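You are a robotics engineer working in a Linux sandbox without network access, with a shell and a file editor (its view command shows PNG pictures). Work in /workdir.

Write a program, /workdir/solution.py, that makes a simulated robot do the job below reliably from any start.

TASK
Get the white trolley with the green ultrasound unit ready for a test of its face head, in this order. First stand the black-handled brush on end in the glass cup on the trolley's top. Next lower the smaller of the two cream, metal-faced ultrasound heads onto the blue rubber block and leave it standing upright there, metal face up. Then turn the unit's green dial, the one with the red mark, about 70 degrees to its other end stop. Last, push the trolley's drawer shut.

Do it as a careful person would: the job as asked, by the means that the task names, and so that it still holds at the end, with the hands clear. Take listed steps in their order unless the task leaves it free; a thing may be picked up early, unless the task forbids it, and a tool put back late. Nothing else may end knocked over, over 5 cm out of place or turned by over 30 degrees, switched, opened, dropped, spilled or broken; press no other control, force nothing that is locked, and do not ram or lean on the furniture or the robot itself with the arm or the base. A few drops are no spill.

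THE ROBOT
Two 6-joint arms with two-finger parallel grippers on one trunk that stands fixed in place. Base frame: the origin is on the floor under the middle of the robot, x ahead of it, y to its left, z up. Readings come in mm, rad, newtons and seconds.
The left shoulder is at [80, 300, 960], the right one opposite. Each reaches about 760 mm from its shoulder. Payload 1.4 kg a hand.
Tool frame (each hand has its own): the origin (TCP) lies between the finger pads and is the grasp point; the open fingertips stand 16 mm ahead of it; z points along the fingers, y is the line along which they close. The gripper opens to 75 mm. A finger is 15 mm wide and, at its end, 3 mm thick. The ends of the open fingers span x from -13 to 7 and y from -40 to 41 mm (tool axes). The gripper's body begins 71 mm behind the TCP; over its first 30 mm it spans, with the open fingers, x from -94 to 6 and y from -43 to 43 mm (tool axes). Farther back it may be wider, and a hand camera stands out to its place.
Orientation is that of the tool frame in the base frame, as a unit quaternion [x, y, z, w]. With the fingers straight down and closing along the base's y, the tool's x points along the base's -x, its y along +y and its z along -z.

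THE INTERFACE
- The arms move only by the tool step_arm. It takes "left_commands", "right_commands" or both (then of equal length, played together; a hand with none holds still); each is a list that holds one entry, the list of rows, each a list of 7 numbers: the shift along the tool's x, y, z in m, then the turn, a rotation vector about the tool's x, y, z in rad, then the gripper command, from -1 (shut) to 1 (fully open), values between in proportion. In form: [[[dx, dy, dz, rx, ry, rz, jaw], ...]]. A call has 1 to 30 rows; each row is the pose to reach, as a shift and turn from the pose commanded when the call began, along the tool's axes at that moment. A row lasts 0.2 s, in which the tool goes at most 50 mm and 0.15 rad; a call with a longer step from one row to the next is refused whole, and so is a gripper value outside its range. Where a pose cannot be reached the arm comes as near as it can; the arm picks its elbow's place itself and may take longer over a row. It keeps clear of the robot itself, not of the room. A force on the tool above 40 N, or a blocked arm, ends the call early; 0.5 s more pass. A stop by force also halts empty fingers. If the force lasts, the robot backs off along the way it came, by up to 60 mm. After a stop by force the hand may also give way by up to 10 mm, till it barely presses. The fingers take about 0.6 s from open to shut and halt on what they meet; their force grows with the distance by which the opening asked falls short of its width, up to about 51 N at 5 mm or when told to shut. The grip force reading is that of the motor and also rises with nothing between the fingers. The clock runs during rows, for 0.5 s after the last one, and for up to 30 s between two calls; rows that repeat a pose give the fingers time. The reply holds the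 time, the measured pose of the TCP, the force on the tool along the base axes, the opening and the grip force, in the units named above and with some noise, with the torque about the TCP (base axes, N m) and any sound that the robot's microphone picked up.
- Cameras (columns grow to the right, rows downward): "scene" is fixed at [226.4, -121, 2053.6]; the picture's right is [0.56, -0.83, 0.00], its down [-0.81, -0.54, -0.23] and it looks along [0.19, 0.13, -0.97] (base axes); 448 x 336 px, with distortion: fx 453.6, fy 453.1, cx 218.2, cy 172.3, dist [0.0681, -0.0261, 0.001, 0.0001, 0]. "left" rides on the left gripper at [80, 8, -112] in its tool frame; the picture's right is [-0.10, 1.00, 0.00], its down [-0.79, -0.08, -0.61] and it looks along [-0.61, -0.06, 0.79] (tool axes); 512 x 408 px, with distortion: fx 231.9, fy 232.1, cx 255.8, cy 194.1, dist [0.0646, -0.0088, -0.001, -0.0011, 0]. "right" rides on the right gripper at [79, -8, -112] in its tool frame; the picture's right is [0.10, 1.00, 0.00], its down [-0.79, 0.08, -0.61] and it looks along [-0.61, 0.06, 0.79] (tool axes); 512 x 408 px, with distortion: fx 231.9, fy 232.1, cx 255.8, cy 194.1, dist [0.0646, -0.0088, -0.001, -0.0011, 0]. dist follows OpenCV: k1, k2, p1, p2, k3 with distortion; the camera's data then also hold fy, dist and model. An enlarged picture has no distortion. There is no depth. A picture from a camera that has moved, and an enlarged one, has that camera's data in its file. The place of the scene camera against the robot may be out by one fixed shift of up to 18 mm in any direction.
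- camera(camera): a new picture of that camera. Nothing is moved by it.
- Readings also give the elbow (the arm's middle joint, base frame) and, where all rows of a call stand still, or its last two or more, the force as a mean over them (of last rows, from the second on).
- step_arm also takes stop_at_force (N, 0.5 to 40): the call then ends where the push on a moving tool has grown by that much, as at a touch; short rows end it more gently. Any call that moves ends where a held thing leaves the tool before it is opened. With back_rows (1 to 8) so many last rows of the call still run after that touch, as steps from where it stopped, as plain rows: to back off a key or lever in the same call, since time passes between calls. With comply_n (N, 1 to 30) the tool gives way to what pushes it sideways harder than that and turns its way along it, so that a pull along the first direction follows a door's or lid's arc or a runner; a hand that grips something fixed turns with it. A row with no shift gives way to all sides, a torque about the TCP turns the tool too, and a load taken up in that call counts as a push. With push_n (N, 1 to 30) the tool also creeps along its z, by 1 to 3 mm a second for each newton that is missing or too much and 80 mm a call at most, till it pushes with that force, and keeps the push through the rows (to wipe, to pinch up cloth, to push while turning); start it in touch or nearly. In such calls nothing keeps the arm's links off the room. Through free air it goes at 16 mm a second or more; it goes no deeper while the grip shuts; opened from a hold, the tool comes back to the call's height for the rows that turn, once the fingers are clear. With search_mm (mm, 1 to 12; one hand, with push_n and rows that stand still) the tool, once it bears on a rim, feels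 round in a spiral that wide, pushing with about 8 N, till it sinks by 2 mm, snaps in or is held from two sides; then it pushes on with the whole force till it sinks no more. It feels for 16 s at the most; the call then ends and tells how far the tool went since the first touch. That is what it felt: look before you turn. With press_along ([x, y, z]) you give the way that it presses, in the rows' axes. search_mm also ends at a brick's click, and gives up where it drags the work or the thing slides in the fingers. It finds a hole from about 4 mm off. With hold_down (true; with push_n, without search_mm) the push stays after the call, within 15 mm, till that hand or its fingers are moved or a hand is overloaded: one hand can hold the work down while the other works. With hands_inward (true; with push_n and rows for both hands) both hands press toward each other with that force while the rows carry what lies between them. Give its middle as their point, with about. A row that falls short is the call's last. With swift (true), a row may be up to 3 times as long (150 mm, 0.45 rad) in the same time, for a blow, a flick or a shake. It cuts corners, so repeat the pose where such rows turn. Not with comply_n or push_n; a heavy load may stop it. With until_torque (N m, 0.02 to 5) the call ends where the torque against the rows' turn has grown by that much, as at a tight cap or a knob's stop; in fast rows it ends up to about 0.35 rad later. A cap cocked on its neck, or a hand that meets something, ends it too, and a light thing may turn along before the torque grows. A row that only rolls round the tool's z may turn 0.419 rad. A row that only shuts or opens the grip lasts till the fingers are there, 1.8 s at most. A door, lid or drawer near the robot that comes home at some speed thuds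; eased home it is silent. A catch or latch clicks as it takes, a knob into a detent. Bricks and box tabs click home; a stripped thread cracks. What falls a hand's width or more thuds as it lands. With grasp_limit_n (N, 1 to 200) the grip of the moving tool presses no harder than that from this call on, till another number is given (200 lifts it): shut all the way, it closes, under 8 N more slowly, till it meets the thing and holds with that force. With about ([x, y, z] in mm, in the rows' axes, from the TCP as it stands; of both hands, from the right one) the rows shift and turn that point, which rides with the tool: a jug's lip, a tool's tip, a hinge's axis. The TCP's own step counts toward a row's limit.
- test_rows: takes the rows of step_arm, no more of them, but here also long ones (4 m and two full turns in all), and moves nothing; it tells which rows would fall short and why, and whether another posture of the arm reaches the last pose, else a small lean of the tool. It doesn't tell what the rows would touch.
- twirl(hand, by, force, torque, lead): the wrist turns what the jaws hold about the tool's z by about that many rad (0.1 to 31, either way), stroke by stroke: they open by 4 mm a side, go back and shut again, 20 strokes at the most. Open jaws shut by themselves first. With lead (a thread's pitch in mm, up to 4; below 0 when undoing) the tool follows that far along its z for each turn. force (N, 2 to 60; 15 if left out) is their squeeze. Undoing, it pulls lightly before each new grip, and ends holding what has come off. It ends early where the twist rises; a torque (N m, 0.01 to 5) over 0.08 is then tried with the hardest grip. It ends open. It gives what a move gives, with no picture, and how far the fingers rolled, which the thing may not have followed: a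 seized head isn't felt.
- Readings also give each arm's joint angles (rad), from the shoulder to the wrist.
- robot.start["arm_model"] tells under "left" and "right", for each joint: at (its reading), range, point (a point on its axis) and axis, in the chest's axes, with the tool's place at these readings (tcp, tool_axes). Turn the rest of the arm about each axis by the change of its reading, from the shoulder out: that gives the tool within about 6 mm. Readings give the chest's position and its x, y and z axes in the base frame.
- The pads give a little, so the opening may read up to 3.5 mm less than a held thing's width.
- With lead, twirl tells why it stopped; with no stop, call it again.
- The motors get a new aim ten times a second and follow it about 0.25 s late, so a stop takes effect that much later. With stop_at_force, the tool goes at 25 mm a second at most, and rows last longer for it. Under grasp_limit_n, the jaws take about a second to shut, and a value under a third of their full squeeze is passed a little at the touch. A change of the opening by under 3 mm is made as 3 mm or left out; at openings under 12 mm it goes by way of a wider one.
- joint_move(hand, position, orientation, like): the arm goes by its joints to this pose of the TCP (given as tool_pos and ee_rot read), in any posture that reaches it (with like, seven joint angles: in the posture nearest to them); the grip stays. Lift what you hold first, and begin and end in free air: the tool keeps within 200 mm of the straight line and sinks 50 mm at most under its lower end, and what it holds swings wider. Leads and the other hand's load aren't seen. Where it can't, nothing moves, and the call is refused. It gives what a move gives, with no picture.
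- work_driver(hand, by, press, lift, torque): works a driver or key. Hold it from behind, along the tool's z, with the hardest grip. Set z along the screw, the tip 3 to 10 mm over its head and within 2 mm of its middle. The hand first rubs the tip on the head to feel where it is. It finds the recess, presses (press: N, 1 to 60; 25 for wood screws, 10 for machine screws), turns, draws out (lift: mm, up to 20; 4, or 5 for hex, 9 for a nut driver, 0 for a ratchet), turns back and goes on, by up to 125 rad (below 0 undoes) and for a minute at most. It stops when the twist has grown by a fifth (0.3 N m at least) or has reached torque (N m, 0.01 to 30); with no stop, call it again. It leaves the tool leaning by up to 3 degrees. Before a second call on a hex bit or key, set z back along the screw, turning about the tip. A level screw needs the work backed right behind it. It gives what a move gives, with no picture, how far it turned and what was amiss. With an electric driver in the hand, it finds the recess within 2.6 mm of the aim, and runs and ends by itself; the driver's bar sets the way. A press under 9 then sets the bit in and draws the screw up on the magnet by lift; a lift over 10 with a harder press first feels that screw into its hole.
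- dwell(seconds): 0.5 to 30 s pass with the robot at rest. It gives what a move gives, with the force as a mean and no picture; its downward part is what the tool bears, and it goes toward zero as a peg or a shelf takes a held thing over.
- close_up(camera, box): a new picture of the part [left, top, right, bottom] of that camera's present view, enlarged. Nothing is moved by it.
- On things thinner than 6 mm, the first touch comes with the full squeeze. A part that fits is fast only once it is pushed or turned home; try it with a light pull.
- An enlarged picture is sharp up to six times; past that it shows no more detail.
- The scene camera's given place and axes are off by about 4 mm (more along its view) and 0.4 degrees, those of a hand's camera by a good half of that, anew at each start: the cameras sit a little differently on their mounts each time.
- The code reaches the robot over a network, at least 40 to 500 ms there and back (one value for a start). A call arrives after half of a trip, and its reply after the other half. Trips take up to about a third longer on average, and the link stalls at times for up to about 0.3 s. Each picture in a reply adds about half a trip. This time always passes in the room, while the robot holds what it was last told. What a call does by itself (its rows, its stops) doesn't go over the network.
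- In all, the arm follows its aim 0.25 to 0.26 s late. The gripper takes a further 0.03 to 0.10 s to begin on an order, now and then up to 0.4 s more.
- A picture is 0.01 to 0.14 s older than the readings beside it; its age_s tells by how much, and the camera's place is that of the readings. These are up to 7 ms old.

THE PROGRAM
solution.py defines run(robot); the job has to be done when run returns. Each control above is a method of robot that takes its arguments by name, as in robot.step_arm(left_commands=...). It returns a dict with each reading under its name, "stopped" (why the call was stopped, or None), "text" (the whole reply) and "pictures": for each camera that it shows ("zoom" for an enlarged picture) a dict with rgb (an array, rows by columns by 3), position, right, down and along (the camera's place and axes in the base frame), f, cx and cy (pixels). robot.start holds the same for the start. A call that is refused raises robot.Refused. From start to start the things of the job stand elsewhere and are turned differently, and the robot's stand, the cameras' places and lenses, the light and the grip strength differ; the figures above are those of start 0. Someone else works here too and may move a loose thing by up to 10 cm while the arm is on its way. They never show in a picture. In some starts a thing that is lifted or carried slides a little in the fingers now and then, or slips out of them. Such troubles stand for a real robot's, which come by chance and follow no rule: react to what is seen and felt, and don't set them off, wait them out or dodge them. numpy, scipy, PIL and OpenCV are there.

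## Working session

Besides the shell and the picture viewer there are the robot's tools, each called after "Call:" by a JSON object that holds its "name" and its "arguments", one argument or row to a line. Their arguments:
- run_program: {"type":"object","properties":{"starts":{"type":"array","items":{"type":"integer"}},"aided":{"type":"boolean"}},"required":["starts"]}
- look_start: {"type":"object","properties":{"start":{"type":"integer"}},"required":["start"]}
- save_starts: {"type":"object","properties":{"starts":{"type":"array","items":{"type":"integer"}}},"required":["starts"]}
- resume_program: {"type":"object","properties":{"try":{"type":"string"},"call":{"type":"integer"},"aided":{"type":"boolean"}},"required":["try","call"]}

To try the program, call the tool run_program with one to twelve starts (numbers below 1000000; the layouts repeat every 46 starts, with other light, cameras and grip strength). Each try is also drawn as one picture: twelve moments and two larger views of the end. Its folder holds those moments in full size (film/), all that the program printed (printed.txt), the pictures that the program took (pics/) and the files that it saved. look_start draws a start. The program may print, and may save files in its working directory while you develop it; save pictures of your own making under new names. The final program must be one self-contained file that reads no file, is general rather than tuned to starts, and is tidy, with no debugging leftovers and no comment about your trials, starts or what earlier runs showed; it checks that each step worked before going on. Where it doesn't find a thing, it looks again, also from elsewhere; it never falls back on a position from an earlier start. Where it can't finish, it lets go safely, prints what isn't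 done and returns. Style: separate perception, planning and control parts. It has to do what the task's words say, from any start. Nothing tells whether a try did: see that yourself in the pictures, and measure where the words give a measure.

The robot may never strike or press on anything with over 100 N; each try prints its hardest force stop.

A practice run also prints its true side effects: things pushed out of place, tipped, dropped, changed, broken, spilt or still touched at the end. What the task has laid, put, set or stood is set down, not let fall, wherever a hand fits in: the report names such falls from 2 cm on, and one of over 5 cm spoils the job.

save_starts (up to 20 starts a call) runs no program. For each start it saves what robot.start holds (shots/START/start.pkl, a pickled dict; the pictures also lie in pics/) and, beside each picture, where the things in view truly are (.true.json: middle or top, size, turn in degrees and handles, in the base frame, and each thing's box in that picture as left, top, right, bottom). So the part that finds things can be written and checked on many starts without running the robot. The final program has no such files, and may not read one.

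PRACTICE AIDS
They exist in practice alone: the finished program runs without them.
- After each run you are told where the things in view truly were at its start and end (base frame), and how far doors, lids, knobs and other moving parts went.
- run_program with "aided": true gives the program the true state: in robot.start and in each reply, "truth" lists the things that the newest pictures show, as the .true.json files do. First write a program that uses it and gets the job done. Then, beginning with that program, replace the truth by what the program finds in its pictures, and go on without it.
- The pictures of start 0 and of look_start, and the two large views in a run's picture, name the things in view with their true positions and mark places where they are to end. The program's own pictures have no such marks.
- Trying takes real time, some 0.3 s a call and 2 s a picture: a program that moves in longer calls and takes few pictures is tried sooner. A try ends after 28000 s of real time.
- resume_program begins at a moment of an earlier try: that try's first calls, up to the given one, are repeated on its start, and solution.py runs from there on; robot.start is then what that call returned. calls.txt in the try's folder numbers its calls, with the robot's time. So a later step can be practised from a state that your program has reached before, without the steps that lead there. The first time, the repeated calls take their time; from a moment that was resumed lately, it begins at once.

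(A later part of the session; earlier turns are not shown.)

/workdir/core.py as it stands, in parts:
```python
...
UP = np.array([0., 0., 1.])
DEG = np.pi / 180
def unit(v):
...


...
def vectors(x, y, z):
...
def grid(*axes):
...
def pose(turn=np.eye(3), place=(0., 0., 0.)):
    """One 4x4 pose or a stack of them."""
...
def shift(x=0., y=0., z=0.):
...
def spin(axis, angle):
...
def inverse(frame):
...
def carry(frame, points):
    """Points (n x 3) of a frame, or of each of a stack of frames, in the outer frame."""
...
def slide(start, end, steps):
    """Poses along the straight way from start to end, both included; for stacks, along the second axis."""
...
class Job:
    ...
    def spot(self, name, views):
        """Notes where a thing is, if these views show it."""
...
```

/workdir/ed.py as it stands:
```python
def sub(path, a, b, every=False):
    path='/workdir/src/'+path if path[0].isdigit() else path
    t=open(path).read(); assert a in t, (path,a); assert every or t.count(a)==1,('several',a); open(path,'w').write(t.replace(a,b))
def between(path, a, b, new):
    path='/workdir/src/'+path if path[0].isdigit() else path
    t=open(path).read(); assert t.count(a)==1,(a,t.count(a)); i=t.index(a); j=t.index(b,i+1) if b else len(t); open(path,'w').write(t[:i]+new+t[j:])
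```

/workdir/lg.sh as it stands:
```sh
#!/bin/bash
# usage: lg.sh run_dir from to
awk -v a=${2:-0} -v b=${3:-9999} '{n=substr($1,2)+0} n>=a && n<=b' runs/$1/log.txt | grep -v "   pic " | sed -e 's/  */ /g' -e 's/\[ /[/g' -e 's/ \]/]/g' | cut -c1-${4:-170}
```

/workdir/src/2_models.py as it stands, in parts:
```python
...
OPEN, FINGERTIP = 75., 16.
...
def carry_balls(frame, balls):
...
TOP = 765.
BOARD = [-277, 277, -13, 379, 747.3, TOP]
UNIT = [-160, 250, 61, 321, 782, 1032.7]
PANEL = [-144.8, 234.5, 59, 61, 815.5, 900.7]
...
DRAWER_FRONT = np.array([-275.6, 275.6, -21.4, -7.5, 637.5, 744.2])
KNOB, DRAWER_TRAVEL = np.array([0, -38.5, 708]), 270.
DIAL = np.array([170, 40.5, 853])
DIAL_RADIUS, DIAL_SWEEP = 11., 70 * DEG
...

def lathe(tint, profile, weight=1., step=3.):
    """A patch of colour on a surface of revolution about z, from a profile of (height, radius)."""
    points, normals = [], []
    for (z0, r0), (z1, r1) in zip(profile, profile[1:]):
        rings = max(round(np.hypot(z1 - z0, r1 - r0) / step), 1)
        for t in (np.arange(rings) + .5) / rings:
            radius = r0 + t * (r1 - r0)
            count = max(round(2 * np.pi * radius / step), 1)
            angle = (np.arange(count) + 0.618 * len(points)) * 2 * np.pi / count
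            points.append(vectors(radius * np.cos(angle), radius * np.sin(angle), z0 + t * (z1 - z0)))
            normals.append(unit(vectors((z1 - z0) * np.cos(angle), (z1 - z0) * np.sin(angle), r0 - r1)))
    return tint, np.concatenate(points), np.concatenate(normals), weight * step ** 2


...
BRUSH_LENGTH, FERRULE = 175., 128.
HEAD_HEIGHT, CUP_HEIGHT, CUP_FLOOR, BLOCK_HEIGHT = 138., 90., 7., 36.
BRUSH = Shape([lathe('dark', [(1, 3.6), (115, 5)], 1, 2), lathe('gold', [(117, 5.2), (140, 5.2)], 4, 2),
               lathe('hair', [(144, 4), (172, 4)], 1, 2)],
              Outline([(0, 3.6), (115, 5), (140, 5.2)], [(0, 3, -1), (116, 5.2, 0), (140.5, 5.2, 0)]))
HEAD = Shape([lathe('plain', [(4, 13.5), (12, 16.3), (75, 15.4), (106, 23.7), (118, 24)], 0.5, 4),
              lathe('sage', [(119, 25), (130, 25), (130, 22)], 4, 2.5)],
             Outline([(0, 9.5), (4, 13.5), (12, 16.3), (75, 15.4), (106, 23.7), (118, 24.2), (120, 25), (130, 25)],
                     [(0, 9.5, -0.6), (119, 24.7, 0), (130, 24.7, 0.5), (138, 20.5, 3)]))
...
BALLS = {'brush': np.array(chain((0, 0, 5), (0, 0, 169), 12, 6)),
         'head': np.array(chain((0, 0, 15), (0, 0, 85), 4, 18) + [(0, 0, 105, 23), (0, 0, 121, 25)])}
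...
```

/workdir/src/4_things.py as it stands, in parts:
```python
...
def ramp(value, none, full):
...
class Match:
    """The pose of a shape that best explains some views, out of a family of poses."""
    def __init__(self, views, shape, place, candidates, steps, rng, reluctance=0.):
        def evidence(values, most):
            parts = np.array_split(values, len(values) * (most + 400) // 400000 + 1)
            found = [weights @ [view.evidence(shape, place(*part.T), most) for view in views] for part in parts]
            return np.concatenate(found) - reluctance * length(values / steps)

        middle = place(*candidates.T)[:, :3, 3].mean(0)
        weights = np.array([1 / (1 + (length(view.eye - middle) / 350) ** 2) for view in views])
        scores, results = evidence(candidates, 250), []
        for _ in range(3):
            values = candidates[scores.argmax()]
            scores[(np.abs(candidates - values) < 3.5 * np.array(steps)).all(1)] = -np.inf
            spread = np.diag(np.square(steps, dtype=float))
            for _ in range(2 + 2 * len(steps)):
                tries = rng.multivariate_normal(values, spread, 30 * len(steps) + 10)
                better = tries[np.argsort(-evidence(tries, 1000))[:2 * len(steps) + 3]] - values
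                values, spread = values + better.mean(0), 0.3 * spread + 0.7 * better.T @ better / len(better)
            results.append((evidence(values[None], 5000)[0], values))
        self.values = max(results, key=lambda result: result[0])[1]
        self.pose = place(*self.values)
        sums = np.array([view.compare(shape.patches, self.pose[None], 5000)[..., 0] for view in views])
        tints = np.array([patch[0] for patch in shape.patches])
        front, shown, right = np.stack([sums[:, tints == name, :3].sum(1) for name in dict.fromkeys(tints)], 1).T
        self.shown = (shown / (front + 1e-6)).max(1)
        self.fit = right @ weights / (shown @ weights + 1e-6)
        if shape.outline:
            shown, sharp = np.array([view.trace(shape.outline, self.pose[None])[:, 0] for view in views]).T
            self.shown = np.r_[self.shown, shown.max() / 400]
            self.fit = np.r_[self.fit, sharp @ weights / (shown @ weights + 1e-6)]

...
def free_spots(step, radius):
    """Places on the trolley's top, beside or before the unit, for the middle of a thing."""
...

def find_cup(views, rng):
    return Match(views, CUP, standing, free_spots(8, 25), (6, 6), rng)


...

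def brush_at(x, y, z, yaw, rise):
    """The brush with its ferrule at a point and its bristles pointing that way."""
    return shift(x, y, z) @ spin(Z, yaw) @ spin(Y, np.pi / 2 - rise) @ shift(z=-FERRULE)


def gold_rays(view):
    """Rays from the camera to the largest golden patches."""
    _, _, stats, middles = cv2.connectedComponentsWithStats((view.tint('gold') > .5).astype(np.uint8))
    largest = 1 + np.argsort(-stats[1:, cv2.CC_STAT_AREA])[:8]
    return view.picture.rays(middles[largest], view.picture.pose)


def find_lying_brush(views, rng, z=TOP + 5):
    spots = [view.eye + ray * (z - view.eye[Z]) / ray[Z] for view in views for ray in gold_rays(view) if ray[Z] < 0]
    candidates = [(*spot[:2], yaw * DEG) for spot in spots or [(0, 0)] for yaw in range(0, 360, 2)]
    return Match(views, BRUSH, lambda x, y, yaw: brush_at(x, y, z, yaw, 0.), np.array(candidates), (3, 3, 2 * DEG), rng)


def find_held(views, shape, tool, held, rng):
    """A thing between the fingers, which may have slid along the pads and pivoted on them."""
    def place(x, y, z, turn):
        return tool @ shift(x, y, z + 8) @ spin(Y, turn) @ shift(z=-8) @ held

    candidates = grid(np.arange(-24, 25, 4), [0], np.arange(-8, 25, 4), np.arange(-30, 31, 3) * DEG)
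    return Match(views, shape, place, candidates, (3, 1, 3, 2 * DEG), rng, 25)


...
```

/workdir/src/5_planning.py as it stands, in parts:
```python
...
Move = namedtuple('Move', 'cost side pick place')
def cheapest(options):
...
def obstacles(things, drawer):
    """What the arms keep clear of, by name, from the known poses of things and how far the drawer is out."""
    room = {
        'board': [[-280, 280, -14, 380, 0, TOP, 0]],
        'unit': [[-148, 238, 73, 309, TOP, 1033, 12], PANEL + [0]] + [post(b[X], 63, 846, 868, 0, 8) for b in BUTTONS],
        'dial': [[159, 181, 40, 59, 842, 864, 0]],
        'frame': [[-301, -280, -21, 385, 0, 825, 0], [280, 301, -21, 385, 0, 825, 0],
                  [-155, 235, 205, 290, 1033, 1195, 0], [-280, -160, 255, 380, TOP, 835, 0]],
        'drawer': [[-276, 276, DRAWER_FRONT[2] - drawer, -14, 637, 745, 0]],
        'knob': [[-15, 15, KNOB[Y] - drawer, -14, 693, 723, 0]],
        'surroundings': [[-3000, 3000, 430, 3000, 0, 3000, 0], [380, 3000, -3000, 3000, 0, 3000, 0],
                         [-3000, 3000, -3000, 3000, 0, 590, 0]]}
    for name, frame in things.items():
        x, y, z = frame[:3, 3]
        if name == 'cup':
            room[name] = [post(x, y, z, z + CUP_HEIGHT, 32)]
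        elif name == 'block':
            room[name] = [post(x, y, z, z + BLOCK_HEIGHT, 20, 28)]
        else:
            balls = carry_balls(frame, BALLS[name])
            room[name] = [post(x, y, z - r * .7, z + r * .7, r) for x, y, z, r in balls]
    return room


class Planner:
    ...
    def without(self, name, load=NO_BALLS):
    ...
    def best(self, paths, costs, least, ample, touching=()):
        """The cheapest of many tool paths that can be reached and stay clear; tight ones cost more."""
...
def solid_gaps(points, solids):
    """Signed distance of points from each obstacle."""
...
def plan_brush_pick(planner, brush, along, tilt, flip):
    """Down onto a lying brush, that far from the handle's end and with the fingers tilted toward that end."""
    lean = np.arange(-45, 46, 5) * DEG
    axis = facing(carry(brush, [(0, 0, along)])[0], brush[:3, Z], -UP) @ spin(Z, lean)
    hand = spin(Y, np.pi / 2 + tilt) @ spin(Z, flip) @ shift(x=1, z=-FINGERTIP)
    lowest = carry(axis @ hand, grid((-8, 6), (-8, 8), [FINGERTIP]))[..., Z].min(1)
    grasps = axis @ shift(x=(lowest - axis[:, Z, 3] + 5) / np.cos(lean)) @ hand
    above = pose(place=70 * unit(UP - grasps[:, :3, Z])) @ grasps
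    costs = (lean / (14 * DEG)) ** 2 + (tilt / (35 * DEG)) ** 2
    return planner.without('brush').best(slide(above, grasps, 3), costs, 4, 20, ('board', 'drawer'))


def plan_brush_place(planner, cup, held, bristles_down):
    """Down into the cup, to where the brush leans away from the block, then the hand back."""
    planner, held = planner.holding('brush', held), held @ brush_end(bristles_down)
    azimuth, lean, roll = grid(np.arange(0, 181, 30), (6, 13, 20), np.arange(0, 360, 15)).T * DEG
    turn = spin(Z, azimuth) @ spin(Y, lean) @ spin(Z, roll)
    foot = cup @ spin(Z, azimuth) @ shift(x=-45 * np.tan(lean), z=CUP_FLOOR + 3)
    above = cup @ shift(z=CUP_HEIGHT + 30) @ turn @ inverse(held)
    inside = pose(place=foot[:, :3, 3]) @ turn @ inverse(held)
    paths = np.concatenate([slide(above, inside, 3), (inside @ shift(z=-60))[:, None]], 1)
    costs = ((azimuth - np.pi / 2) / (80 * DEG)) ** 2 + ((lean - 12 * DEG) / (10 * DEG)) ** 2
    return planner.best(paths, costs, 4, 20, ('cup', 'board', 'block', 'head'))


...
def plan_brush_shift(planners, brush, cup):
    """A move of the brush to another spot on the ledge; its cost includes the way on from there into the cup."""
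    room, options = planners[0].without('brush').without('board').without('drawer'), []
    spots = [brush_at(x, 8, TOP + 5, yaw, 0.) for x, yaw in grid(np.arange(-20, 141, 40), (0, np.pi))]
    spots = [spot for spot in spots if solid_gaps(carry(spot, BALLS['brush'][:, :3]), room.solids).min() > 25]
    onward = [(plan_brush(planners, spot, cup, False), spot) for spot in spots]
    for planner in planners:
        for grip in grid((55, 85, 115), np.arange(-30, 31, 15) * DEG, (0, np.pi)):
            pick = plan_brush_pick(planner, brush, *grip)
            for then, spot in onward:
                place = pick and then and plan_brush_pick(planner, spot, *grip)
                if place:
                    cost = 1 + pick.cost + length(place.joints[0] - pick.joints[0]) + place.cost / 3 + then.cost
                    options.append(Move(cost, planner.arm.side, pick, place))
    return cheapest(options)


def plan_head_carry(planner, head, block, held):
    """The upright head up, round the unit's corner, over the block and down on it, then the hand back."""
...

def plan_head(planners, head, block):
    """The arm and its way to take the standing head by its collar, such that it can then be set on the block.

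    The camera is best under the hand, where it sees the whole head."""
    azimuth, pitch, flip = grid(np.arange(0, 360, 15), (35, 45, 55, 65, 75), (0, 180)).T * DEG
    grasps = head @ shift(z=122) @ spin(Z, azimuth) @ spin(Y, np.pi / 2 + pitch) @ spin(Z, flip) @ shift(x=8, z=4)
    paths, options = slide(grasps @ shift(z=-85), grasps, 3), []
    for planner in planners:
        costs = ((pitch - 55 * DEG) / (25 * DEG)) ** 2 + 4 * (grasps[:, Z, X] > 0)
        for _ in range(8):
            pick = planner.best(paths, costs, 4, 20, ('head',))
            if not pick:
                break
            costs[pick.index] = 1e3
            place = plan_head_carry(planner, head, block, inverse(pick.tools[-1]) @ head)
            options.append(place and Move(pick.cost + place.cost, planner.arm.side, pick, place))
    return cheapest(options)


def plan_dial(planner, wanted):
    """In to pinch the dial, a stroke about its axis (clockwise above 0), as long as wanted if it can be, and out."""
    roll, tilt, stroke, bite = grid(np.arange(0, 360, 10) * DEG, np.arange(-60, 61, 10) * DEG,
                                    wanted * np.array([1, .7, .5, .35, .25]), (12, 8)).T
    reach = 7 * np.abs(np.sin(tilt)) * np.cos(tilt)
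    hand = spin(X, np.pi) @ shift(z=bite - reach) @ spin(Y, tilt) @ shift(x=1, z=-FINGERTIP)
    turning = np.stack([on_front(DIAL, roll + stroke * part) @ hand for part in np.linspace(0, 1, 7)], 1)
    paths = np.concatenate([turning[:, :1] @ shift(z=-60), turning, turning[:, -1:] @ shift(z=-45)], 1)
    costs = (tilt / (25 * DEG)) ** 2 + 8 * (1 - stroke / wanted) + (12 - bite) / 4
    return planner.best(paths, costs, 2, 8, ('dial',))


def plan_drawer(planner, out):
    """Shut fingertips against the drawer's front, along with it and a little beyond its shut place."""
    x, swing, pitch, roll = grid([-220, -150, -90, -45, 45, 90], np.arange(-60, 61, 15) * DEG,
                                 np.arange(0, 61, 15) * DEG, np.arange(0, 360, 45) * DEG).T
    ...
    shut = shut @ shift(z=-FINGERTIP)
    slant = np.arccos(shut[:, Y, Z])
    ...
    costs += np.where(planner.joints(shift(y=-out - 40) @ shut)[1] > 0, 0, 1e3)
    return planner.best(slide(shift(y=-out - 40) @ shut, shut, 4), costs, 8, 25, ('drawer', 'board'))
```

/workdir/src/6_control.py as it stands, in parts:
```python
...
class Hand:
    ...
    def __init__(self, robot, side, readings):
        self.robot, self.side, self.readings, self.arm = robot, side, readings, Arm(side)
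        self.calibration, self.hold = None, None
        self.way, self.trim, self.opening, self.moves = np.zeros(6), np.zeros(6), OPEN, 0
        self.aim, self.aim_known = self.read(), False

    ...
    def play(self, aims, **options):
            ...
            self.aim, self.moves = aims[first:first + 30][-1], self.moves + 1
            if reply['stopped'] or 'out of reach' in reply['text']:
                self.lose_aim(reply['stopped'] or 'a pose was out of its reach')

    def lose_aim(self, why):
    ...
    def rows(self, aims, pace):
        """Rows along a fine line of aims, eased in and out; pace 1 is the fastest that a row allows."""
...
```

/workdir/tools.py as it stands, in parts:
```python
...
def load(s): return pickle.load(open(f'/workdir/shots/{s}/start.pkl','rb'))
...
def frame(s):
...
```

```bash
cd /workdir && cat src/1_geometry.py | sed -n 1,111p; ls runs | tail -12; cat show.py replay.py
```

```text
"""Gets the ultrasound trolley ready: brush into the cup, face head onto the block, dial turned, drawer shut.

Lengths are in mm, angles in rad. All work is done in the trolley's frame: x runs along its front from left to
right, y from its front to its back, z up from the floor. Parts: geometry, models, perception, planning, control, job.
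"""
import copy
from collections import namedtuple

import cv2
import numpy as np
from scipy.sparse.csgraph import dijkstra
from scipy.spatial.transform import Rotation

# ======================================================================================================================
# Geometry
# ======================================================================================================================

X, Y, Z = 0, 1, 2
UP = np.array([0., 0., 1.])
DEG = np.pi / 180


def unit(v):
    v = np.asarray(v, float)
    return v / (np.linalg.norm(v, axis=-1, keepdims=True) + 1e-12)


def length(v):
    return np.linalg.norm(v, axis=-1)


def vectors(x, y, z):
    return np.stack(np.broadcast_arrays(x, y, z), -1).astype(float)


def grid(*axes):
    return np.stack(np.meshgrid(*axes, indexing='ij'), -1).reshape(-1, len(axes)).astype(float)


def pose(turn=np.eye(3), place=(0., 0., 0.)):
    """One 4x4 pose or a stack of them."""
    turn, place = np.asarray(turn, float), np.asarray(place, float)
    result = np.zeros(np.broadcast_shapes(turn.shape[:-2], place.shape[:-1]) + (4, 4))
    result[..., :3, :3], result[..., :3, 3], result[..., 3, 3] = turn, place, 1
    return result


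def shift(x=0., y=0., z=0.):
    return pose(place=vectors(x, y, z))


def spin(axis, angle):
    angle = np.asarray(angle, float)
    i, j = (axis + 1) % 3, (axis + 2) % 3
    result = np.zeros(angle.shape + (4, 4))
    result[..., axis, axis] = result[..., 3, 3] = 1
    result[..., i, i] = result[..., j, j] = np.cos(angle)
    result[..., j, i], result[..., i, j] = np.sin(angle), -np.sin(angle)
    return result


def inverse(frame):
    back = np.swapaxes(frame[..., :3, :3], -1, -2)
    return pose(back, -(back @ frame[..., :3, 3:])[..., 0])


def carry(frame, points):
    """Points (n x 3) of a frame, or of each of a stack of frames, in the outer frame."""
    return np.asarray(points, float) @ np.swapaxes(frame[..., :3, :3], -1, -2) + frame[..., None, :3, 3]


def facing(place, z_axis, x_hint):
    z_axis = unit(z_axis)
    y_axis = unit(np.cross(z_axis, x_hint))
    return pose(np.stack(np.broadcast_arrays(np.cross(y_axis, z_axis), y_axis, z_axis), -1), place)


def nudged(frame, change):
    """The frame turned about its own origin by change[:3] and moved by change[3:], both in the outer axes."""
    turn = Rotation.from_rotvec(change[..., :3].reshape(-1, 3)).as_matrix().reshape(change.shape[:-1] + (3, 3))
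    return pose(turn @ frame[..., :3, :3], frame[..., :3, 3] + change[..., 3:])


def difference(frame, reference):
    """The change that nudges the reference into the frame."""
    turn = frame[..., :3, :3] @ np.swapaxes(reference[..., :3, :3], -1, -2)
    moved = frame[..., :3, 3] - reference[..., :3, 3]
    return np.concatenate([Rotation.from_matrix(turn.reshape(-1, 3, 3)).as_rotvec().reshape(moved.shape), moved], -1)


def slide(start, end, steps):
    """Poses along the straight way from start to end, both included; for stacks, along the second axis."""
    change = difference(end, start)[..., None, :] * np.linspace(0, 1, steps + 1)[:, None]
    return nudged(start[..., None, :, :], change)


def ray_entry(eye, rays, boxes):
    """Where each ray first enters each box, in lengths of that ray; infinite for a miss."""
    boxes = np.asarray(boxes, np.float32) - np.repeat(eye, 2).astype(np.float32)
    slope = 1 / np.where(np.abs(rays) < 1e-9, 1e-9, rays).astype(np.float32)
    near, far = 0., np.inf
    for axis in (X, Y, Z):
        low, high = slope[..., axis, None] * boxes[:, 2 * axis], slope[..., axis, None] * boxes[:, 2 * axis + 1]
        near, far = np.maximum(near, np.minimum(low, high)), np.minimum(far, np.maximum(low, high))
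    return np.where(near < far, near, np.inf)


def chain(start, end, count, radius):
    return [(*centre, radius) for centre in np.linspace(start, end, count)]


009_start3
010_start0
011_start0
011_start2
011_start9
012_start19
013_start13
013_start16
013_start31
013_start4
013_start42
013_start7
import pickle,sys
from tools import *
rec=pickle.load(open(sys.argv[1]+'/rec.pkl','rb')); ims=[]
for k in map(int,sys.argv[2:]):
    im=rec[k][2]['pictures']['zoom']['rgb'].copy(); cv2.putText(im,'%d %s'%(k,rec[k][1]['camera']),(5,20),0,.6,(255,255,0),2); ims.append(im)
montage(ims,min(len(ims),3),'/workdir/view.png')
"""Replays a recorded run through core.py's perception: yields (call index, camera name, Picture, camera pose)."""
import pickle, sys
from core import *
from tools import montage
class Fake:
    def __init__(s,start): s.start=start
def replay(path, upto=10**9):
    rec=pickle.load(open(path+'/rec.pkl','rb')); readings=dict(rec[0][2]); robot=Fake(rec[0][2])
    hands={s:Hand(robot,s,readings) for s in('left','right')}; eyes=Eyes(robot,hands,np.random.default_rng(0)); eyes.hands=hands
    last={}; 
    for k,(n,kw,rep) in enumerate(rec[1:upto+1],1):
        if n!='close_up':
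            before={s:h.read() for s,h in hands.items()}; readings.update(rep)
            for s,h in hands.items():
                if s+'_commands' in kw or kw.get('hand')==s: h.way=np.clip(h.way+(h.read()-before[s])/(0.1*DEG),-1,1); h.moves+=1
            continue
        name=kw['camera']; p=Picture(rep['pictures']['zoom']); p.rgb=rep['pictures']['zoom']['rgb']
        if eyes.calibration is None:
            f=[]
            for t in guess_trolley(p):
                eyes.use(t); p.cover[:]=1e4; f.append((eyes.fit('scene',p)[1],eyes.calibration.trolley()))
            eyes.use(max(f,key=lambda e:e[0])[1]); continue
        mv=0 if name=='scene' else hands[name].moves
        if last.get(name,[None])[0]!=mv: cam=eyes.fit(name,p)[0]; last[name]=(mv,cam); v=View(p,cam,eyes.white.get(name)); eyes.white[name]=v.white
        else: cam=last[name][1]; eyes.mask(name,p,cam); v=View(p,cam,eyes.white[name])
        yield k,name,v,eyes
def edges_on(v):
    p=v.picture; im=p.rgb.copy(); e=Edges(p,p.pose); off,clear,shown=e.offsets(3)
    for px,o,c,s in zip(e.pixels,off,clear,shown):
        if s: cv2.circle(im,px.round().astype(int).tolist(),1,(0,255,0) if c>.1 and abs(o)<1.2 else (255,0,0),-1)
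    return im
def shape_on(im,v,shape,T,col=(255,0,255)):
    for name,pts,nor,a in shape:
        px,d=v.picture.project(carry(T,pts[::3]))
        for q in px[(d>20)&(np.abs(px).max(1)<3000)].round().astype(int):
            if 0<=q[0]<im.shape[1] and 0<=q[1]<im.shape[0]: im[q[1],q[0]]=col
    return im
if __name__=='__main__':
    want=list(map(int,sys.argv[2:])); ims=[]
    for k,name,v,eyes in replay(sys.argv[1],max(want)):
        if k in want: ims.append(edges_on(v))
    montage(ims,min(len(ims),3),'/workdir/view.png')
```

View /workdir/start0/pics/000_scene.png

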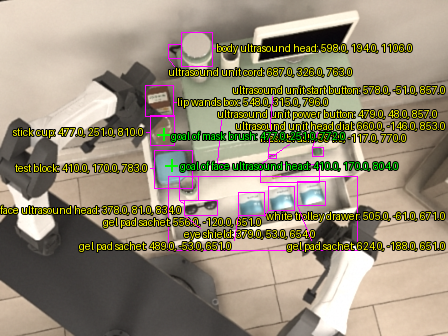

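```bash
cd /workdir && ./lg.sh 013_start7 10 80 200 | grep -v align | tail -30; cat t13.py; sed -n 1,25p t6.py; ls runs/013_start7 runs/013_start7/film
```

```text
[10] travel left at [-398.4 97.6 1042.9] miss [-0.8 0.1 -1.] [0.2 0.3 0.] w75.0 F[2.2 0.5 2.] dq [0. 0.1 0.2 0.1 -0.3 0.1] 8.1s
[11] find_head Match(v[-189.69, 11.18] p[-189.7 11.2 765.] z[0. 0. 100.] s[99 99 126] f[99 77 66]) 
[11] plan_view Plan(c5.0 clr56 p[-91.7 -71.9 1042.6] z[45.4 48.4 -74.8]) 
[12] travel left at [-92.2 -72.9 1043.7] miss [-0.5 -1. 1.1] [-0.1 -0.1 -0.] w75.0 F[-1.3 6. -2.7] dq [0.1 -0.1 0.1 -0.1 -0. -0.2] 12.0s
[13] find_head Match(v[-189.58, 11.37] p[-189.6 11.4 765.] z[0. 0. 100.] s[99 99 126] f[97 74 67]) 
[14] travel left at [-504.9 176.5 1038.4] miss [0.3 -1.3 -1.] [-0. -0.2 0.1] w75.0 F[0.7 -0.7 -0.7] dq [-0. 0.3 0.5 -0.2 0.2 0.2] 11.3s
[14] plan_view Plan(c6.8 clr114 p[77.4 -175.5 1032.5] z[-31. 56.3 -76.6]) 
[15] travel right at [78.1 -174.3 1032.4] miss [0.7 1.2 -0.2] [0.3 -0.5 0.1] w75.0 F[-1.4 0.5 -0.1] dq [0.1 -0.2 -0.3 0.7 -0.1 0.] 4.3s
[16] find_head Match(v[-189.69, 11.31] p[-189.7 11.3 765.] z[0. 0. 100.] s[99 99 130] f[97 75 67]) 3.8s
[16] plan_view Plan(c10.5 clr66 p[-199.2 -97.9 1087.5] z[-3.1 58.1 -81.4]) 
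[17] travel right at [-198.6 -97.8 1085.7] miss [0.6 0.1 -1.8] [-0.1 0.1 -0.1] w75.0 F[3. 2.9 2.4] dq [-0.1 0.1 0.5 0.3 -0.1 -0.] 7.8s
[18] find_head Match(v[-189.65, 11.28] p[-189.6 11.3 765.] z[0. 0. 100.] s[99 99 130] f[98 77 66]) 7.0s
[18] plan_view Plan(c4.2 clr126 p[110.1 -127.8 925.3] z[-22.1 73.2 -64.5]) 
[19] travel right at [108.4 -128.9 923.8] miss [-1.6 -1.1 -1.4] [-0.4 0.1 -0.1] w75.0 F[-2.3 1.3 1.1] dq [-0.1 -0.1 0.4 -0. -0.3 -0.1] 7.2s
[20] find_head Match(v[-189.8, 11.16] p[-189.8 11.2 765.] z[0. 0. 100.] s[99 99 130] f[98 78 66]) 5.4s
[20] find_head Match(v[-189.67, 11.08] p[-189.7 11.1 765.] z[0. 0. 100.] s[99 99 130] f[98 78 66]) 4.2s
[20] find_block Match(v[-230.81, 94.93, -0.03] p[-230.8 94.9 765.] z[0. 0. 100.] s[81] f[96]) 2.8s
[20] find_cup Match(v[-240.14, 203.5] p[-240.1 203.5 765.] z[0. 0. 100.] s[99 84] f[90 99]) 2.3s
[20] find_lying_brush Match(v[-16.82, -2.2, 3.37] p[107.9 26.5 770.] z[-97.5 -22.4 0.] s[99 99 99 80] f[97 83 99 83]) 4.6s
[24] find_lying_brush Match(v[-16.91, -1.89, 3.37] p[107.8 26.8 770.] z[-97.5 -22.4 0.] s[99 99 99 80] f[99 89 98 83]) 
[25] grip (28.0,) right at [108.3 -127.8 922.2] w28.2 F[-1.1 2.1 0.2] 4.0s
[26] TRUE mask brush ((-2, 70, 770), 191, 0)
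[26] travel right at [-26.9 -17.6 852.9] miss [-0.3 -0.6 0.3] [-0. -0. -0.3] w28.2 F[1. -0.1 1.3] dq [0.1 -0.1 0. -0.1 0.2 -0.3] 6.7s
[27] find_lying_brush Match(v[-41.2, 62.15, 3.19] p[86.6 68.7 770.] z[-99.9 -5.1 0.] s[61 93 99 38] f[85 94 22 59]) 
[27] PRINT Setback: the brush has been moved
[30] find_lying_brush Match(v[-41.85, 62.48, 3.19] p[86. 69.1 770.] z[-99.9 -5.2 0.] s[58 89 99 38] f[85 95 20 60]) 
[30] plan_brush_shift None 4.4s
[30] PRINT Stopped: the brush is out of reach. Not done: stand the brush in the cup; set the face head on the block; turn the dial; shut the drawer
[31] travel right at [86.3 -413.6 1040.6] miss [-0.6 1.3 1.2] [0.2 -0.2 -0.] w28.2 F[0.8 0.5 -0.5] dq [-0.3 0.2 0.1 0. 0. 0.3] 12.7s
[31] PRINT calls 31 pics 16 176s
from t10 import *
def d(m,b):
    if not m: return 'NONE'.ljust(52)
    T=m.pick.tools[-1]
    return '%s c%4.1f tilt%3d lean%3d al%4d clr%3d/%3d at%s'%(m.side[0],m.cost,np.degrees(np.arcsin(-T[:3,2]@b[:3,2])).round(),np.degrees(np.arcsin(abs(T[2,1]))).round(),(inverse(b)@T@shift(z=14))[2,3],m.pick.clearance,m.place.clearance,m.place.tools[-1][:1,3])
if __name__=='__main__':
  for s in (map(int,sys.argv[1:]) if len(sys.argv)>1 else range(46)):
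    th,P=setup(s); ps=P(28,th); b=th['brush']; t0=time.time()
    m=plan_brush(ps,b,th['cup'],False); line='%2d %s %.1fs'%(s,d(m,b),time.time()-t0)
    if not m or m.cost>6:
        t0=time.time(); line+=' |bd '+d(plan_brush(ps,b,th['cup'],True),b)+' |sh '+d(plan_brush_shift(ps,b,th['cup']),b)+' %.1fs'%(time.time()-t0)
    print(line,flush=True)
from tools import *; from core import *
import time,sys
np.set_printoptions(precision=0,suppress=True,linewidth=220)
rng=np.random.default_rng(0); arms={s:Arm(s) for s in('left','right')}
def things_of(s):
    t=truth(s); F=frame(s); c=lambda n: loc(F,t[n]['centre']); fy=np.arctan2(F[1,0],F[0,0])
    return dict(head=standing(*c('face ultrasound head')[:2]),cup=standing(*c('stick cup')[:2]),block=standing(*c('test block')[:2]),
      brush=shift(*c('mask brush'))@spin(Z,np.radians(t['mask brush']['yaw'])-fy)@spin(Y,np.pi/2)@shift(z=-87.5))
def ang(T): z=T[:3,2]; return 'az%4d dn%3d'%(np.degrees(np.arctan2(z[1],z[0])),np.degrees(np.arcsin(-z[2])))
if __name__=='__main__':
  for s in (map(int,sys.argv[1:]) if len(sys.argv)>1 else range(46)):
    F=frame(s); th=things_of(s); cal=Calibration(F,arms,{'scene':pose(place=load(s)['pictures']['scene']['position'])}); no=np.zeros((0,4))
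    P=lambda w,th,d=100:[Planner(a,cal,obstacles(th,d),(o,o.rest),w) for a,o in zip(arms.values(),list(arms.values())[::-1])]
    print([int(p.clearance(p.arm.rest)) for p in P(75,th)],end=' ')
    t0=time.time(); line='%2d b%s '%(s,th['brush'][:2,3]+th['brush'][:2,2]*108)+'%+d '%np.sign(th['brush'][0,2])
    r=plan_brush(P(BRUSH_OPENING,th),th['brush'],th['cup'])
    if r:
        side,bd,pick,place=r; T=pick.tools[-1]; b=th['brush'][:3,2]
        line+='%s bd%d tilt%3d lean%3d cam%+d c%.1f/%2d; %s c%.1f/%2d'%(side[0],bd,np.degrees(np.arcsin(-T[:3,2]@b)).round(),np.degrees(np.arcsin(abs(T[2,1]))).round(),np.sign(T[:3,0]@b),pick.cost,pick.clearance,ang(place.tools[-1]),place.cost,place.clearance)
    else: line+='NONE'
    line+=' %.1fs'%(time.time()-t0); t0=time.time()
    th['brush']=th['cup']@shift(0,-22,7)@spin(X,-0.5)
    r=plan_head(P(HEAD_OPENING,th),th['head'],th['block'])
    line+=' | head %s '%th['head'][:2,3]+('%s %s c%.1f/%2d; %s c%.1f/%2d'%(r[0][0],ang(r[1].tools[-1]),r[1].cost,r[1].clearance,ang(r[2].tools[-1]),r[2].cost,r[2].clearance) if r else 'NONE')+' %.1fs'%(time.time()-t0)
    if s in (0,2,15,18,19,41):
runs/013_start7:
calls.txt
film
film.png
log.txt
pics
printed.txt
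rec.pkl
solution.py

runs/013_start7/film:
00_0s.png
01_8s.png
02_17s.png
03_23s.png
04_32s.png
05_41s.png
06_50s.png
07_57s.png
08_70s.png
09_80s.png
10_93s.png
11_93s.png
```

```bash
cd /workdir && cp -r src src_ctx4 && python - <<'E'
import pickle
for r in ('013_start13','013_start31'):
    rec=pickle.load(open('runs/%s/rec.pkl'%r,'rb'))
    for k,(n,kw,rep) in enumerate(rec):
        if rep.get('heard') or 'out of reach' in rep.get('text',''):
            print(r,k,n,repr(rep.get('heard')),[l for l in rep['text'].splitlines() if 'reach' in l][:1], len(list(kw.values())[0][0]))
E
./lg.sh 013_start31 108 160 190 | grep -v align | tail -42
```

```text
013_start13 94 step_arm 'click' [] 25
013_start13 95 step_arm None ["right hand out of reach, approached as far as the arm can: row 1 (row 1: the arm can't take that pose from this posture; short by 0.0 mm and 0.052 rad)"] 3
013_start13 109 step_arm None ["right hand out of reach, approached as far as the arm can: row 1 (row 1: the arm can't take that pose from this posture; short by 0.0 mm and 0.07 rad)"] 3
013_start13 136 step_arm 'click' [] 23
013_start31 106 step_arm 'click' [] 25
013_start31 122 step_arm 'click' [] 17
[116] travel right at [21. -265.1 818.] miss [-0.4 0.1 -0.3] [-0.2 0.2 0.1] w36.4 F[2.2 -0.7 -2.5] dq [-0.1 -0.1 -0.2 0.4 0.1 0.1] 6.3s
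[119] find_drawer Match(v[101.59] p[0. -140.1 708.] z[0. -100. 0.] s[99 99] f[93 99]) 
[119] plan_drawer Plan(c2.6 clr17 p[-55.9 -32.3 709.1] z[68.3 68.3 -25.9]) 
[119] plan_drawer Plan(c0.3 clr24 p[45. -36.9 709.1] z[0. 96.6 -25.9]) 
[120] grip (0,) right at [19.5 -266.5 817.5] w0.0 F[2.3 -1.3 -0.3] 3.6s
[121] travel right at [47.1 -177. 711.] miss [2.1 1.4 1.9] [0.3 -0.5 -0.] w0.0 F[-1.6 -0.5 3.5] dq [0.1 -0.1 0.3 0.5 -0. 0.3] 5.7s
[122] REPLY None ["right joints allow a turn about the tool's z of: [0.698, -3.316]", 'chest position: [-0.3, -0.1, 959.9]', 'chest axes: [[1.0, 0.0, 0.0002], [0.0, 1.0, 0.0001], [-0.0002, -
[122] TRUE white trolley drawer -0.0
[122] line right at [45.4 -37.9 712.5] miss [0.4 -7. 3.3] [0.7 0.2 0.6] w0.0 F[-9.7 -3.4 6.6] 7.7s
[123] line right at [41.7 -89.7 704.3] miss [-3.3 -2.8 -4.8] [-0.2 0.7 0.3] w0.0 F[2.5 0.4 -3.1] 4.1s
[126] find_drawer Match(v[4.17] p[0. -42.7 708.] z[0. -100. 0.] s[99 99] f[96 98]) 
[126] PRINT Setback: the drawer is not shut
[127] grip (28.0,) right at [41.3 -90.2 705.3] w27.9 F[1.9 0.5 -3.1] 2.2s
[128] line right at [39.2 -139.5 715.] miss [-2.5 -1.1 -3.5] [-0.3 0.9 0.] w27.9 F[1.7 0.6 -3.8] 2.8s
[131] find_drawer Match(v[4.41] p[0. -42.9 708.] z[0. -100. 0.] s[99 99] f[95 99]) 
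[131] plan_drawer Plan(c1.3 clr29 p[-97.7 -34.8 709.1] z[48.3 83.7 -25.9]) 
[131] plan_drawer Plan(c0.3 clr24 p[45. -36.9 709.1] z[0. 96.6 -25.9]) 
[132] grip (0,) right at [38. -140.7 716.7] w0.0 F[0.4 0.7 -2.9] 3.1s
[133] travel right at [48.2 -79.1 714.1] miss [3.2 2.2 5.] [0.4 -1. 0.1] w0.0 F[-1.4 -0.9 3.7] dq [0. -0.6 0.2 -0.1 0. -0.4] 2.1s
[134] line right at [47.4 -38.7 712.1] miss [2.4 -7.8 3.] [0.5 0.3 0.5] w0.0 F[-10.1 -4.9 7.5] 3.7s
[135] line right at [47.3 -38.1 712.] miss [2.3 -12.1 2.9] [0.9 0.9 0.9] w0.0 F[-12.4 -6.6 7.9] 4.1s
[136] line right at [47.4 -37.8 712.1] miss [2.4 -16. 3.] [1.2 1.3 1.7] w0.0 F[-12.9 -8.9 7.4] 4.9s
[137] line right at [42.5 -88.9 704.] miss [-2.5 -2.1 -5.1] [-0.5 1.1 0.1] w0.0 F[1.6 1.2 -3.5] 4.3s
[140] find_drawer Match(v[4.24] p[0. -42.7 708.] z[0. -100. 0.] s[99 99] f[96 99]) 
[140] PRINT Setback: the drawer is not shut
[141] grip (28.0,) right at [41.7 -89.5 705.4] w27.9 F[2. -0.6 -4.] 2.3s
[142] line right at [38.6 -138.4 713.] miss [-3.4 -0.7 -5.6] [-0.6 1.4 -0.1] w27.9 F[1.4 1.4 -3.1] 2.8s
[145] find_drawer Match(v[4.26] p[0. -42.8 708.] z[0. -100. 0.] s[99 99] f[95 99]) 
[145] plan_drawer Plan(c1.3 clr29 p[-97.7 -34.8 709.1] z[48.3 83.7 -25.9]) 
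[145] plan_drawer Plan(c0.3 clr24 p[45. -36.9 709.1] z[0. 96.6 -25.9]) 
[146] grip (0,) right at [39.2 -139.2 715.4] w0.3 F[0.4 0.9 -2.2] 3.2s
[147] travel right at [46.4 -78.6 712.7] miss [1.4 2.5 3.6] [0.5 -0.7 0.] w0.3 F[-2.1 -0.2 2.6] dq [0.2 -0.3 0.2 0.4 0.2 0.1] 2.2s
[148] line right at [45.9 -38.5 712.] miss [0.9 -7.6 2.8] [0.6 0.5 0.4] w0.3 F[-10.6 -4. 7.1] 4.1s
[149] line right at [45.9 -37.9 712.] miss [0.9 -11.7 2.8] [1. 1.1 1.2] w0.3 F[-11.9 -6.5 8.3] 4.5s
[150] line right at [45.8 -37.8 712.] miss [0.8 -15.7 2.8] [0.9 1.6 1.8] w0.3 F[-10.4 -9. 7.1] 5.1s
[151] line right at [42.7 -88.8 704.3] miss [-2.3 -2. -4.8] [-0.3 0.8 0.2] w0.3 F[2.3 0.2 -3.5] 4.4s
[154] find_drawer Match(v[2.54] p[0. -41. 708.] z[0. -100. 0.] s[99 99] f[96 99]) 
[154] PRINT The job is done.
[155] grip (28.3,) right at [41.6 -89.4 705.9] w28.2 F[-0.2 0.2 -1.8] 2.3s
[156] line right at [39. -139.5 714.9] miss [-3. -1.9 -4.3] [-0.4 0.9 -0.1] w28.2 F[1.5 0.8 -3.7] 2.7s
[157] travel right at [-9.4 -409.8 1039.9] miss [-2.1 -1.3 0.5] [0.1 -0.2 -0.3] w28.2 F[1.1 0.8 -1.5] dq [0.1 0.6 -0.4 0. 0. -0.2] 6.2s
[157] PRINT calls 157 pics 65 584s
```

```bash
cd /workdir && cat > e1.py <<'E'
from ed import *
# ---------------- models
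sub('2_models.py', """KNOB, DRAWER_TRAVEL = np.array([0, -38.5, 708]), 270.
""", """KNOB, DRAWER_TRAVEL, TRAY = np.array([0, -38.5, 708]), 270., 650.
""")
sub('2_models.py', """def lathe(tint,""", '''def drawer_walls(out):
    """The front and the two sides of the drawer when it is that far out."""
    front = DRAWER_FRONT - (0, 0, out, out, 0, 0)
    return np.array([front] + [[x, x + 28, front[2], BOARD[2], *front[4:]] for x in (-276, 248)])


def ground(y):
    """The height that a thing lies at when its middle is that far back: on the trolley's top or in the drawer."""
    return np.where(y > BOARD[2] - 3, TOP, TRAY)


def in_drawer(frame):
    return frame[Z, 3] < DRAWER_FRONT[5]


def lies(frame):
    return frame[Z, Z] < 0.5


def lathe(tint,''')
# ---------------- things
sub('4_things.py', """        self.values = max(results, key=lambda result: result[0])[1]
""", """        self.score, self.values = max(results, key=lambda result: result[0])
""")
sub('4_things.py', """def find_cup(views, rng):""", '''def find_fallen_head(views, rng):
    def place(x, y, yaw):
        return shift(x, y, ground(y) + 21.5) @ spin(Z, yaw) @ spin(Y, 85.6 * DEG) @ shift(z=-80)

    spots = np.r_[free_spots(12, 15), grid(np.arange(-220, 221, 12), np.arange(-176, -16, 12))]
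    candidates = np.concatenate([np.c_[spots, np.full(len(spots), yaw * DEG)] for yaw in range(0, 360, 15)])
    return Match(views, HEAD, place, candidates, (6, 6, 8 * DEG), rng)


def find_cup(views, rng):''')
between('4_things.py', "def brush_at(", "def gold_rays", '''def lying_brush(x, y, yaw):
    """The brush with its ferrule over a point and its bristles pointing that way."""
    z = ground(y - (FERRULE - BRUSH_LENGTH / 2) * np.sin(yaw)) + 5
    return shift(x, y, z) @ spin(Z, yaw) @ spin(Y, np.pi / 2) @ shift(z=-FERRULE)


''')
between('4_things.py', "def find_lying_brush(", "def find_held", '''def find_lying_brush(views, rng):
    spots = [view.eye + ray * (z + 5 - view.eye[Z]) / ray[Z]
             for view in views for ray in gold_rays(view) if ray[Z] < 0 for z in (TOP, TRAY)]
    spots = [spot for spot in spots if spot[Z] > TOP or spot[Y] < 25] or [(0, 0)]
    candidates = np.array([(*spot[:2], yaw * DEG) for spot in spots for yaw in range(0, 360, 2)])
    return Match(views, BRUSH, lying_brush, candidates, (3, 3, 2 * DEG), rng)


''')
# ---------------- planning
sub('5_planning.py', """        'drawer': [[-276, 276, DRAWER_FRONT[2] - drawer, -14, 637, 745, 0]],
""", """        'drawer': [[*wall, 0] for wall in drawer_walls(drawer)],
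        'tray': [[-276, 276, DRAWER_FRONT[2] - drawer, -14, 637, TRAY + 13, 0]],
""")
between('5_planning.py', "    above = pose(place=70 * unit(UP - grasps", "def plan_brush_place", '''    above = pose(place=150 * UP if in_drawer(brush) else 70 * unit(UP - grasps[:, :3, Z])) @ grasps
    costs = (lean / (14 * DEG)) ** 2 + (tilt / (35 * DEG)) ** 2
    touching = ('tray',) if in_drawer(brush) else ('board', 'drawer')
    return planner.without('brush').best(slide(above, grasps, 6 if in_drawer(brush) else 3), costs, 4, 20, touching)


def overhang(name, frame):
    """How far a lying thing has to go toward the front to be out from under the unit or the trolley's top."""
    x, y, _, radius = carry_balls(frame, BALLS[name]).T
    edge = BOARD[2] if in_drawer(frame) else np.where(x > UNIT[0] - radius, PANEL[2], np.inf)
    return max((y + radius + 4 - edge).max(), 0)


def plan_brush_drag(planner, brush):
    """Shut fingertips onto a brush that lies hard by the unit or under its edge, toward the front with it, and up."""
    planner, body = planner.without('brush'), carry(brush, BALLS['brush'][:, :3])
    around = planner.without('board').without('unit').without('drawer').solids
    drags = [vectors(x, min(14 - body[:, Y].mean(), -10), 0) for x in (0, 35, -35, 70, -70)]
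    drag = max(drags, key=lambda drag: min(solid_gaps(body + drag * np.linspace(.2, 1, 5)[:, None, None], around).min(), 14))
    along, lean, swing, flip = grid(np.arange(10, 161, 10), np.arange(30, 71, 10) * DEG, np.arange(-45, 46, 15) * DEG,
                                    (0, np.pi)).T
    spots = carry(brush, vectors(0, 0, along))
    behind = np.minimum(UNIT[2] - 12 + 16 * lean - spots[:, Y], 6)
    on = pose(place=spots + vectors(0, behind, 7)) @ spin(Z, swing) @ spin(X, np.pi + lean) @ spin(Z, flip)
    on = on @ shift(x=1, z=-FINGERTIP)
    off = pose(place=drag) @ on
    paths = np.stack([shift(y=-55, z=45) @ on, shift(y=-8, z=9) @ on, on, off, shift(y=-5, z=45) @ off], 1)
    costs = ((along - 90) / 60) ** 2 + (swing / (30 * DEG)) ** 2 + ((lean - 50 * DEG) / (25 * DEG)) ** 2
    costs += ((6 - behind) / 3) ** 2 + 1e3 * (behind < -3) + ramp(off[:, Y, 3], -15, -35) * 5
    plan = planner.best(paths, costs, 3, 15, ('board', 'unit', 'drawer'))
    return plan if plan and plan.cost < 1e3 else None


''')
sub('5_planning.py', "    spots = [brush_at(x, 8, TOP + 5, yaw, 0.) for", "    spots = [lying_brush(x, 8, yaw) for")
between('5_planning.py', "def plan_head(", "def plan_dial", '''def plan_head(planners, head, block):
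    """The arm and its way to take the head by its collar, such that it can then be set on the block.

    The camera is best under the hand, where it sees the whole head. A fallen head is stood up over the block."""
    azimuth, pitch, flip = grid(np.arange(0, 360, 15), (25, 35, 45, 55, 65, 75), (0, 180)).T * DEG
    grips = shift(z=122) @ spin(Z, azimuth) @ spin(Y, np.pi / 2 + pitch) @ spin(Z, flip) @ shift(x=8, z=4)
    grasps, starts, touching, options = head @ grips, [head], ('head',), []
    paths = slide(grasps @ shift(z=-85), grasps, 3)
    if lies(head):
        paths = slide(shift(z=TOP + 85 - head[Z, 3]) @ grasps, grasps, 6)
        starts = block @ shift(z=BLOCK_HEIGHT + 16) @ spin(Z, np.arange(0, 360, 30) * DEG)
        touching += ('tray' if in_drawer(head) else 'board',)
    for planner in planners:
        costs = ((pitch - 55 * DEG) / (25 * DEG)) ** 2 + 4 * (grips[:, Z, X] > 0) + 3 * (pitch < 30 * DEG)
        costs += lies(head) * (grasps[:, Z, Y] / 0.15) ** 2
        for _ in range(8):
            pick = planner.best(paths, costs, 4, 20, touching)
            if not pick:
                break
            costs[pick.index] = 1e3
            place = cheapest(plan_head_carry(planner, start, block, inverse(grips[pick.index])) for start in starts)
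            options.append(place and Move(pick.cost + place.cost, planner.arm.side, pick, place))
    return cheapest(options)


''')
sub('5_planning.py', "def plan_drawer(planner, out):", '''def plan_drawer_pull(planner, out, more):
    """Shut fingertips down behind the drawer's front, out with it, and up again."""
    x, swing, tilt, roll = grid(np.arange(-200, 201, 40), np.arange(-45, 46, 15) * DEG, np.arange(-30, 31, 15) * DEG,
                                np.arange(0, 360, 30) * DEG).T
    hook = shift(x, DRAWER_FRONT[3] - out + 24, 715) @ spin(Y, swing) @ spin(X, np.pi + tilt) @ spin(Z, roll)
    hook = hook @ shift(z=-FINGERTIP)
    paths = np.stack([shift(y=y, z=z) @ hook for y, z in ((0, 75), (0, 35), (0, 0), (-more - 18, 0), (5 - more, 0),
                                                         (5 - more, 75))], 1)
    costs = (swing / (30 * DEG)) ** 2 + ((tilt + 8 * DEG) / (12 * DEG)) ** 2 + (x / 150) ** 2 + hook[:, Y, X] + 1
    return planner.best(paths, costs, 6, 20, ('drawer',))


def plan_drawer(planner, out):''')
sub('5_planning.py', "costs, 8, 25, ('drawer', 'board'))", "costs, 8, 25, ('drawer', 'tray', 'board'))")
# ---------------- control
sub('6_control.py', "        self.calibration, self.hold = None, None\n", "        self.calibration, self.hold, self.clicks = None, None, 0\n")
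sub('6_control.py', """            if reply['stopped'] or 'out of reach' in reply['text']:
                self.lose_aim(reply['stopped'] or 'a pose was out of its reach')
""", """            self.clicks += 'click' in str(reply.get('heard'))
            short = 'out of reach' in reply['text']
            if reply['stopped'] or short and np.abs(rows[:, :6]).max() > 1e-6:
                self.lose_aim(reply['stopped'] or 'a pose was out of its reach')
            self.aim_known &= not short
""")
E
python e1.py && grep -n "brush_at" -r src *.py | head
```

```text
core.py:716:def brush_at(x, y, z, yaw, rise):
core.py:731:    return Match(views, BRUSH, lambda x, y, yaw: brush_at(x, y, z, yaw, 0.), np.array(candidates), (3, 3, 2 * DEG), rng)
core.py:1040:    spots = [brush_at(x, 8, TOP + 5, yaw, 0.) for x, yaw in grid(np.arange(-20, 141, 40), (0, np.pi))]
e1.py:40:between('4_things.py', "def brush_at(", "def gold_rays", '''def lying_brush(x, y, yaw):
e1.py:95:sub('5_planning.py', "    spots = [brush_at(x, 8, TOP + 5, yaw, 0.) for", "    spots = [lying_brush(x, 8, yaw) for")
solution.py:716:def brush_at(x, y, z, yaw, rise):
solution.py:731:    return Match(views, BRUSH, lambda x, y, yaw: brush_at(x, y, z, yaw, 0.), np.array(candidates), (3, 3, 2 * DEG), rng)
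solution.py:1040:    spots = [brush_at(x, 8, TOP + 5, yaw, 0.) for x, yaw in grid(np.arange(-20, 141, 40), (0, np.pi))]
t5.py:16:    m=Match(vs,BRUSH,brush_at,np.array([[*c,yaw,0]]),(2,2,2,DEG,DEG),rng); print(s,'brush',(m.values-[*c,yaw,0])*[1,1,1,57,57],m.fit*100)
```

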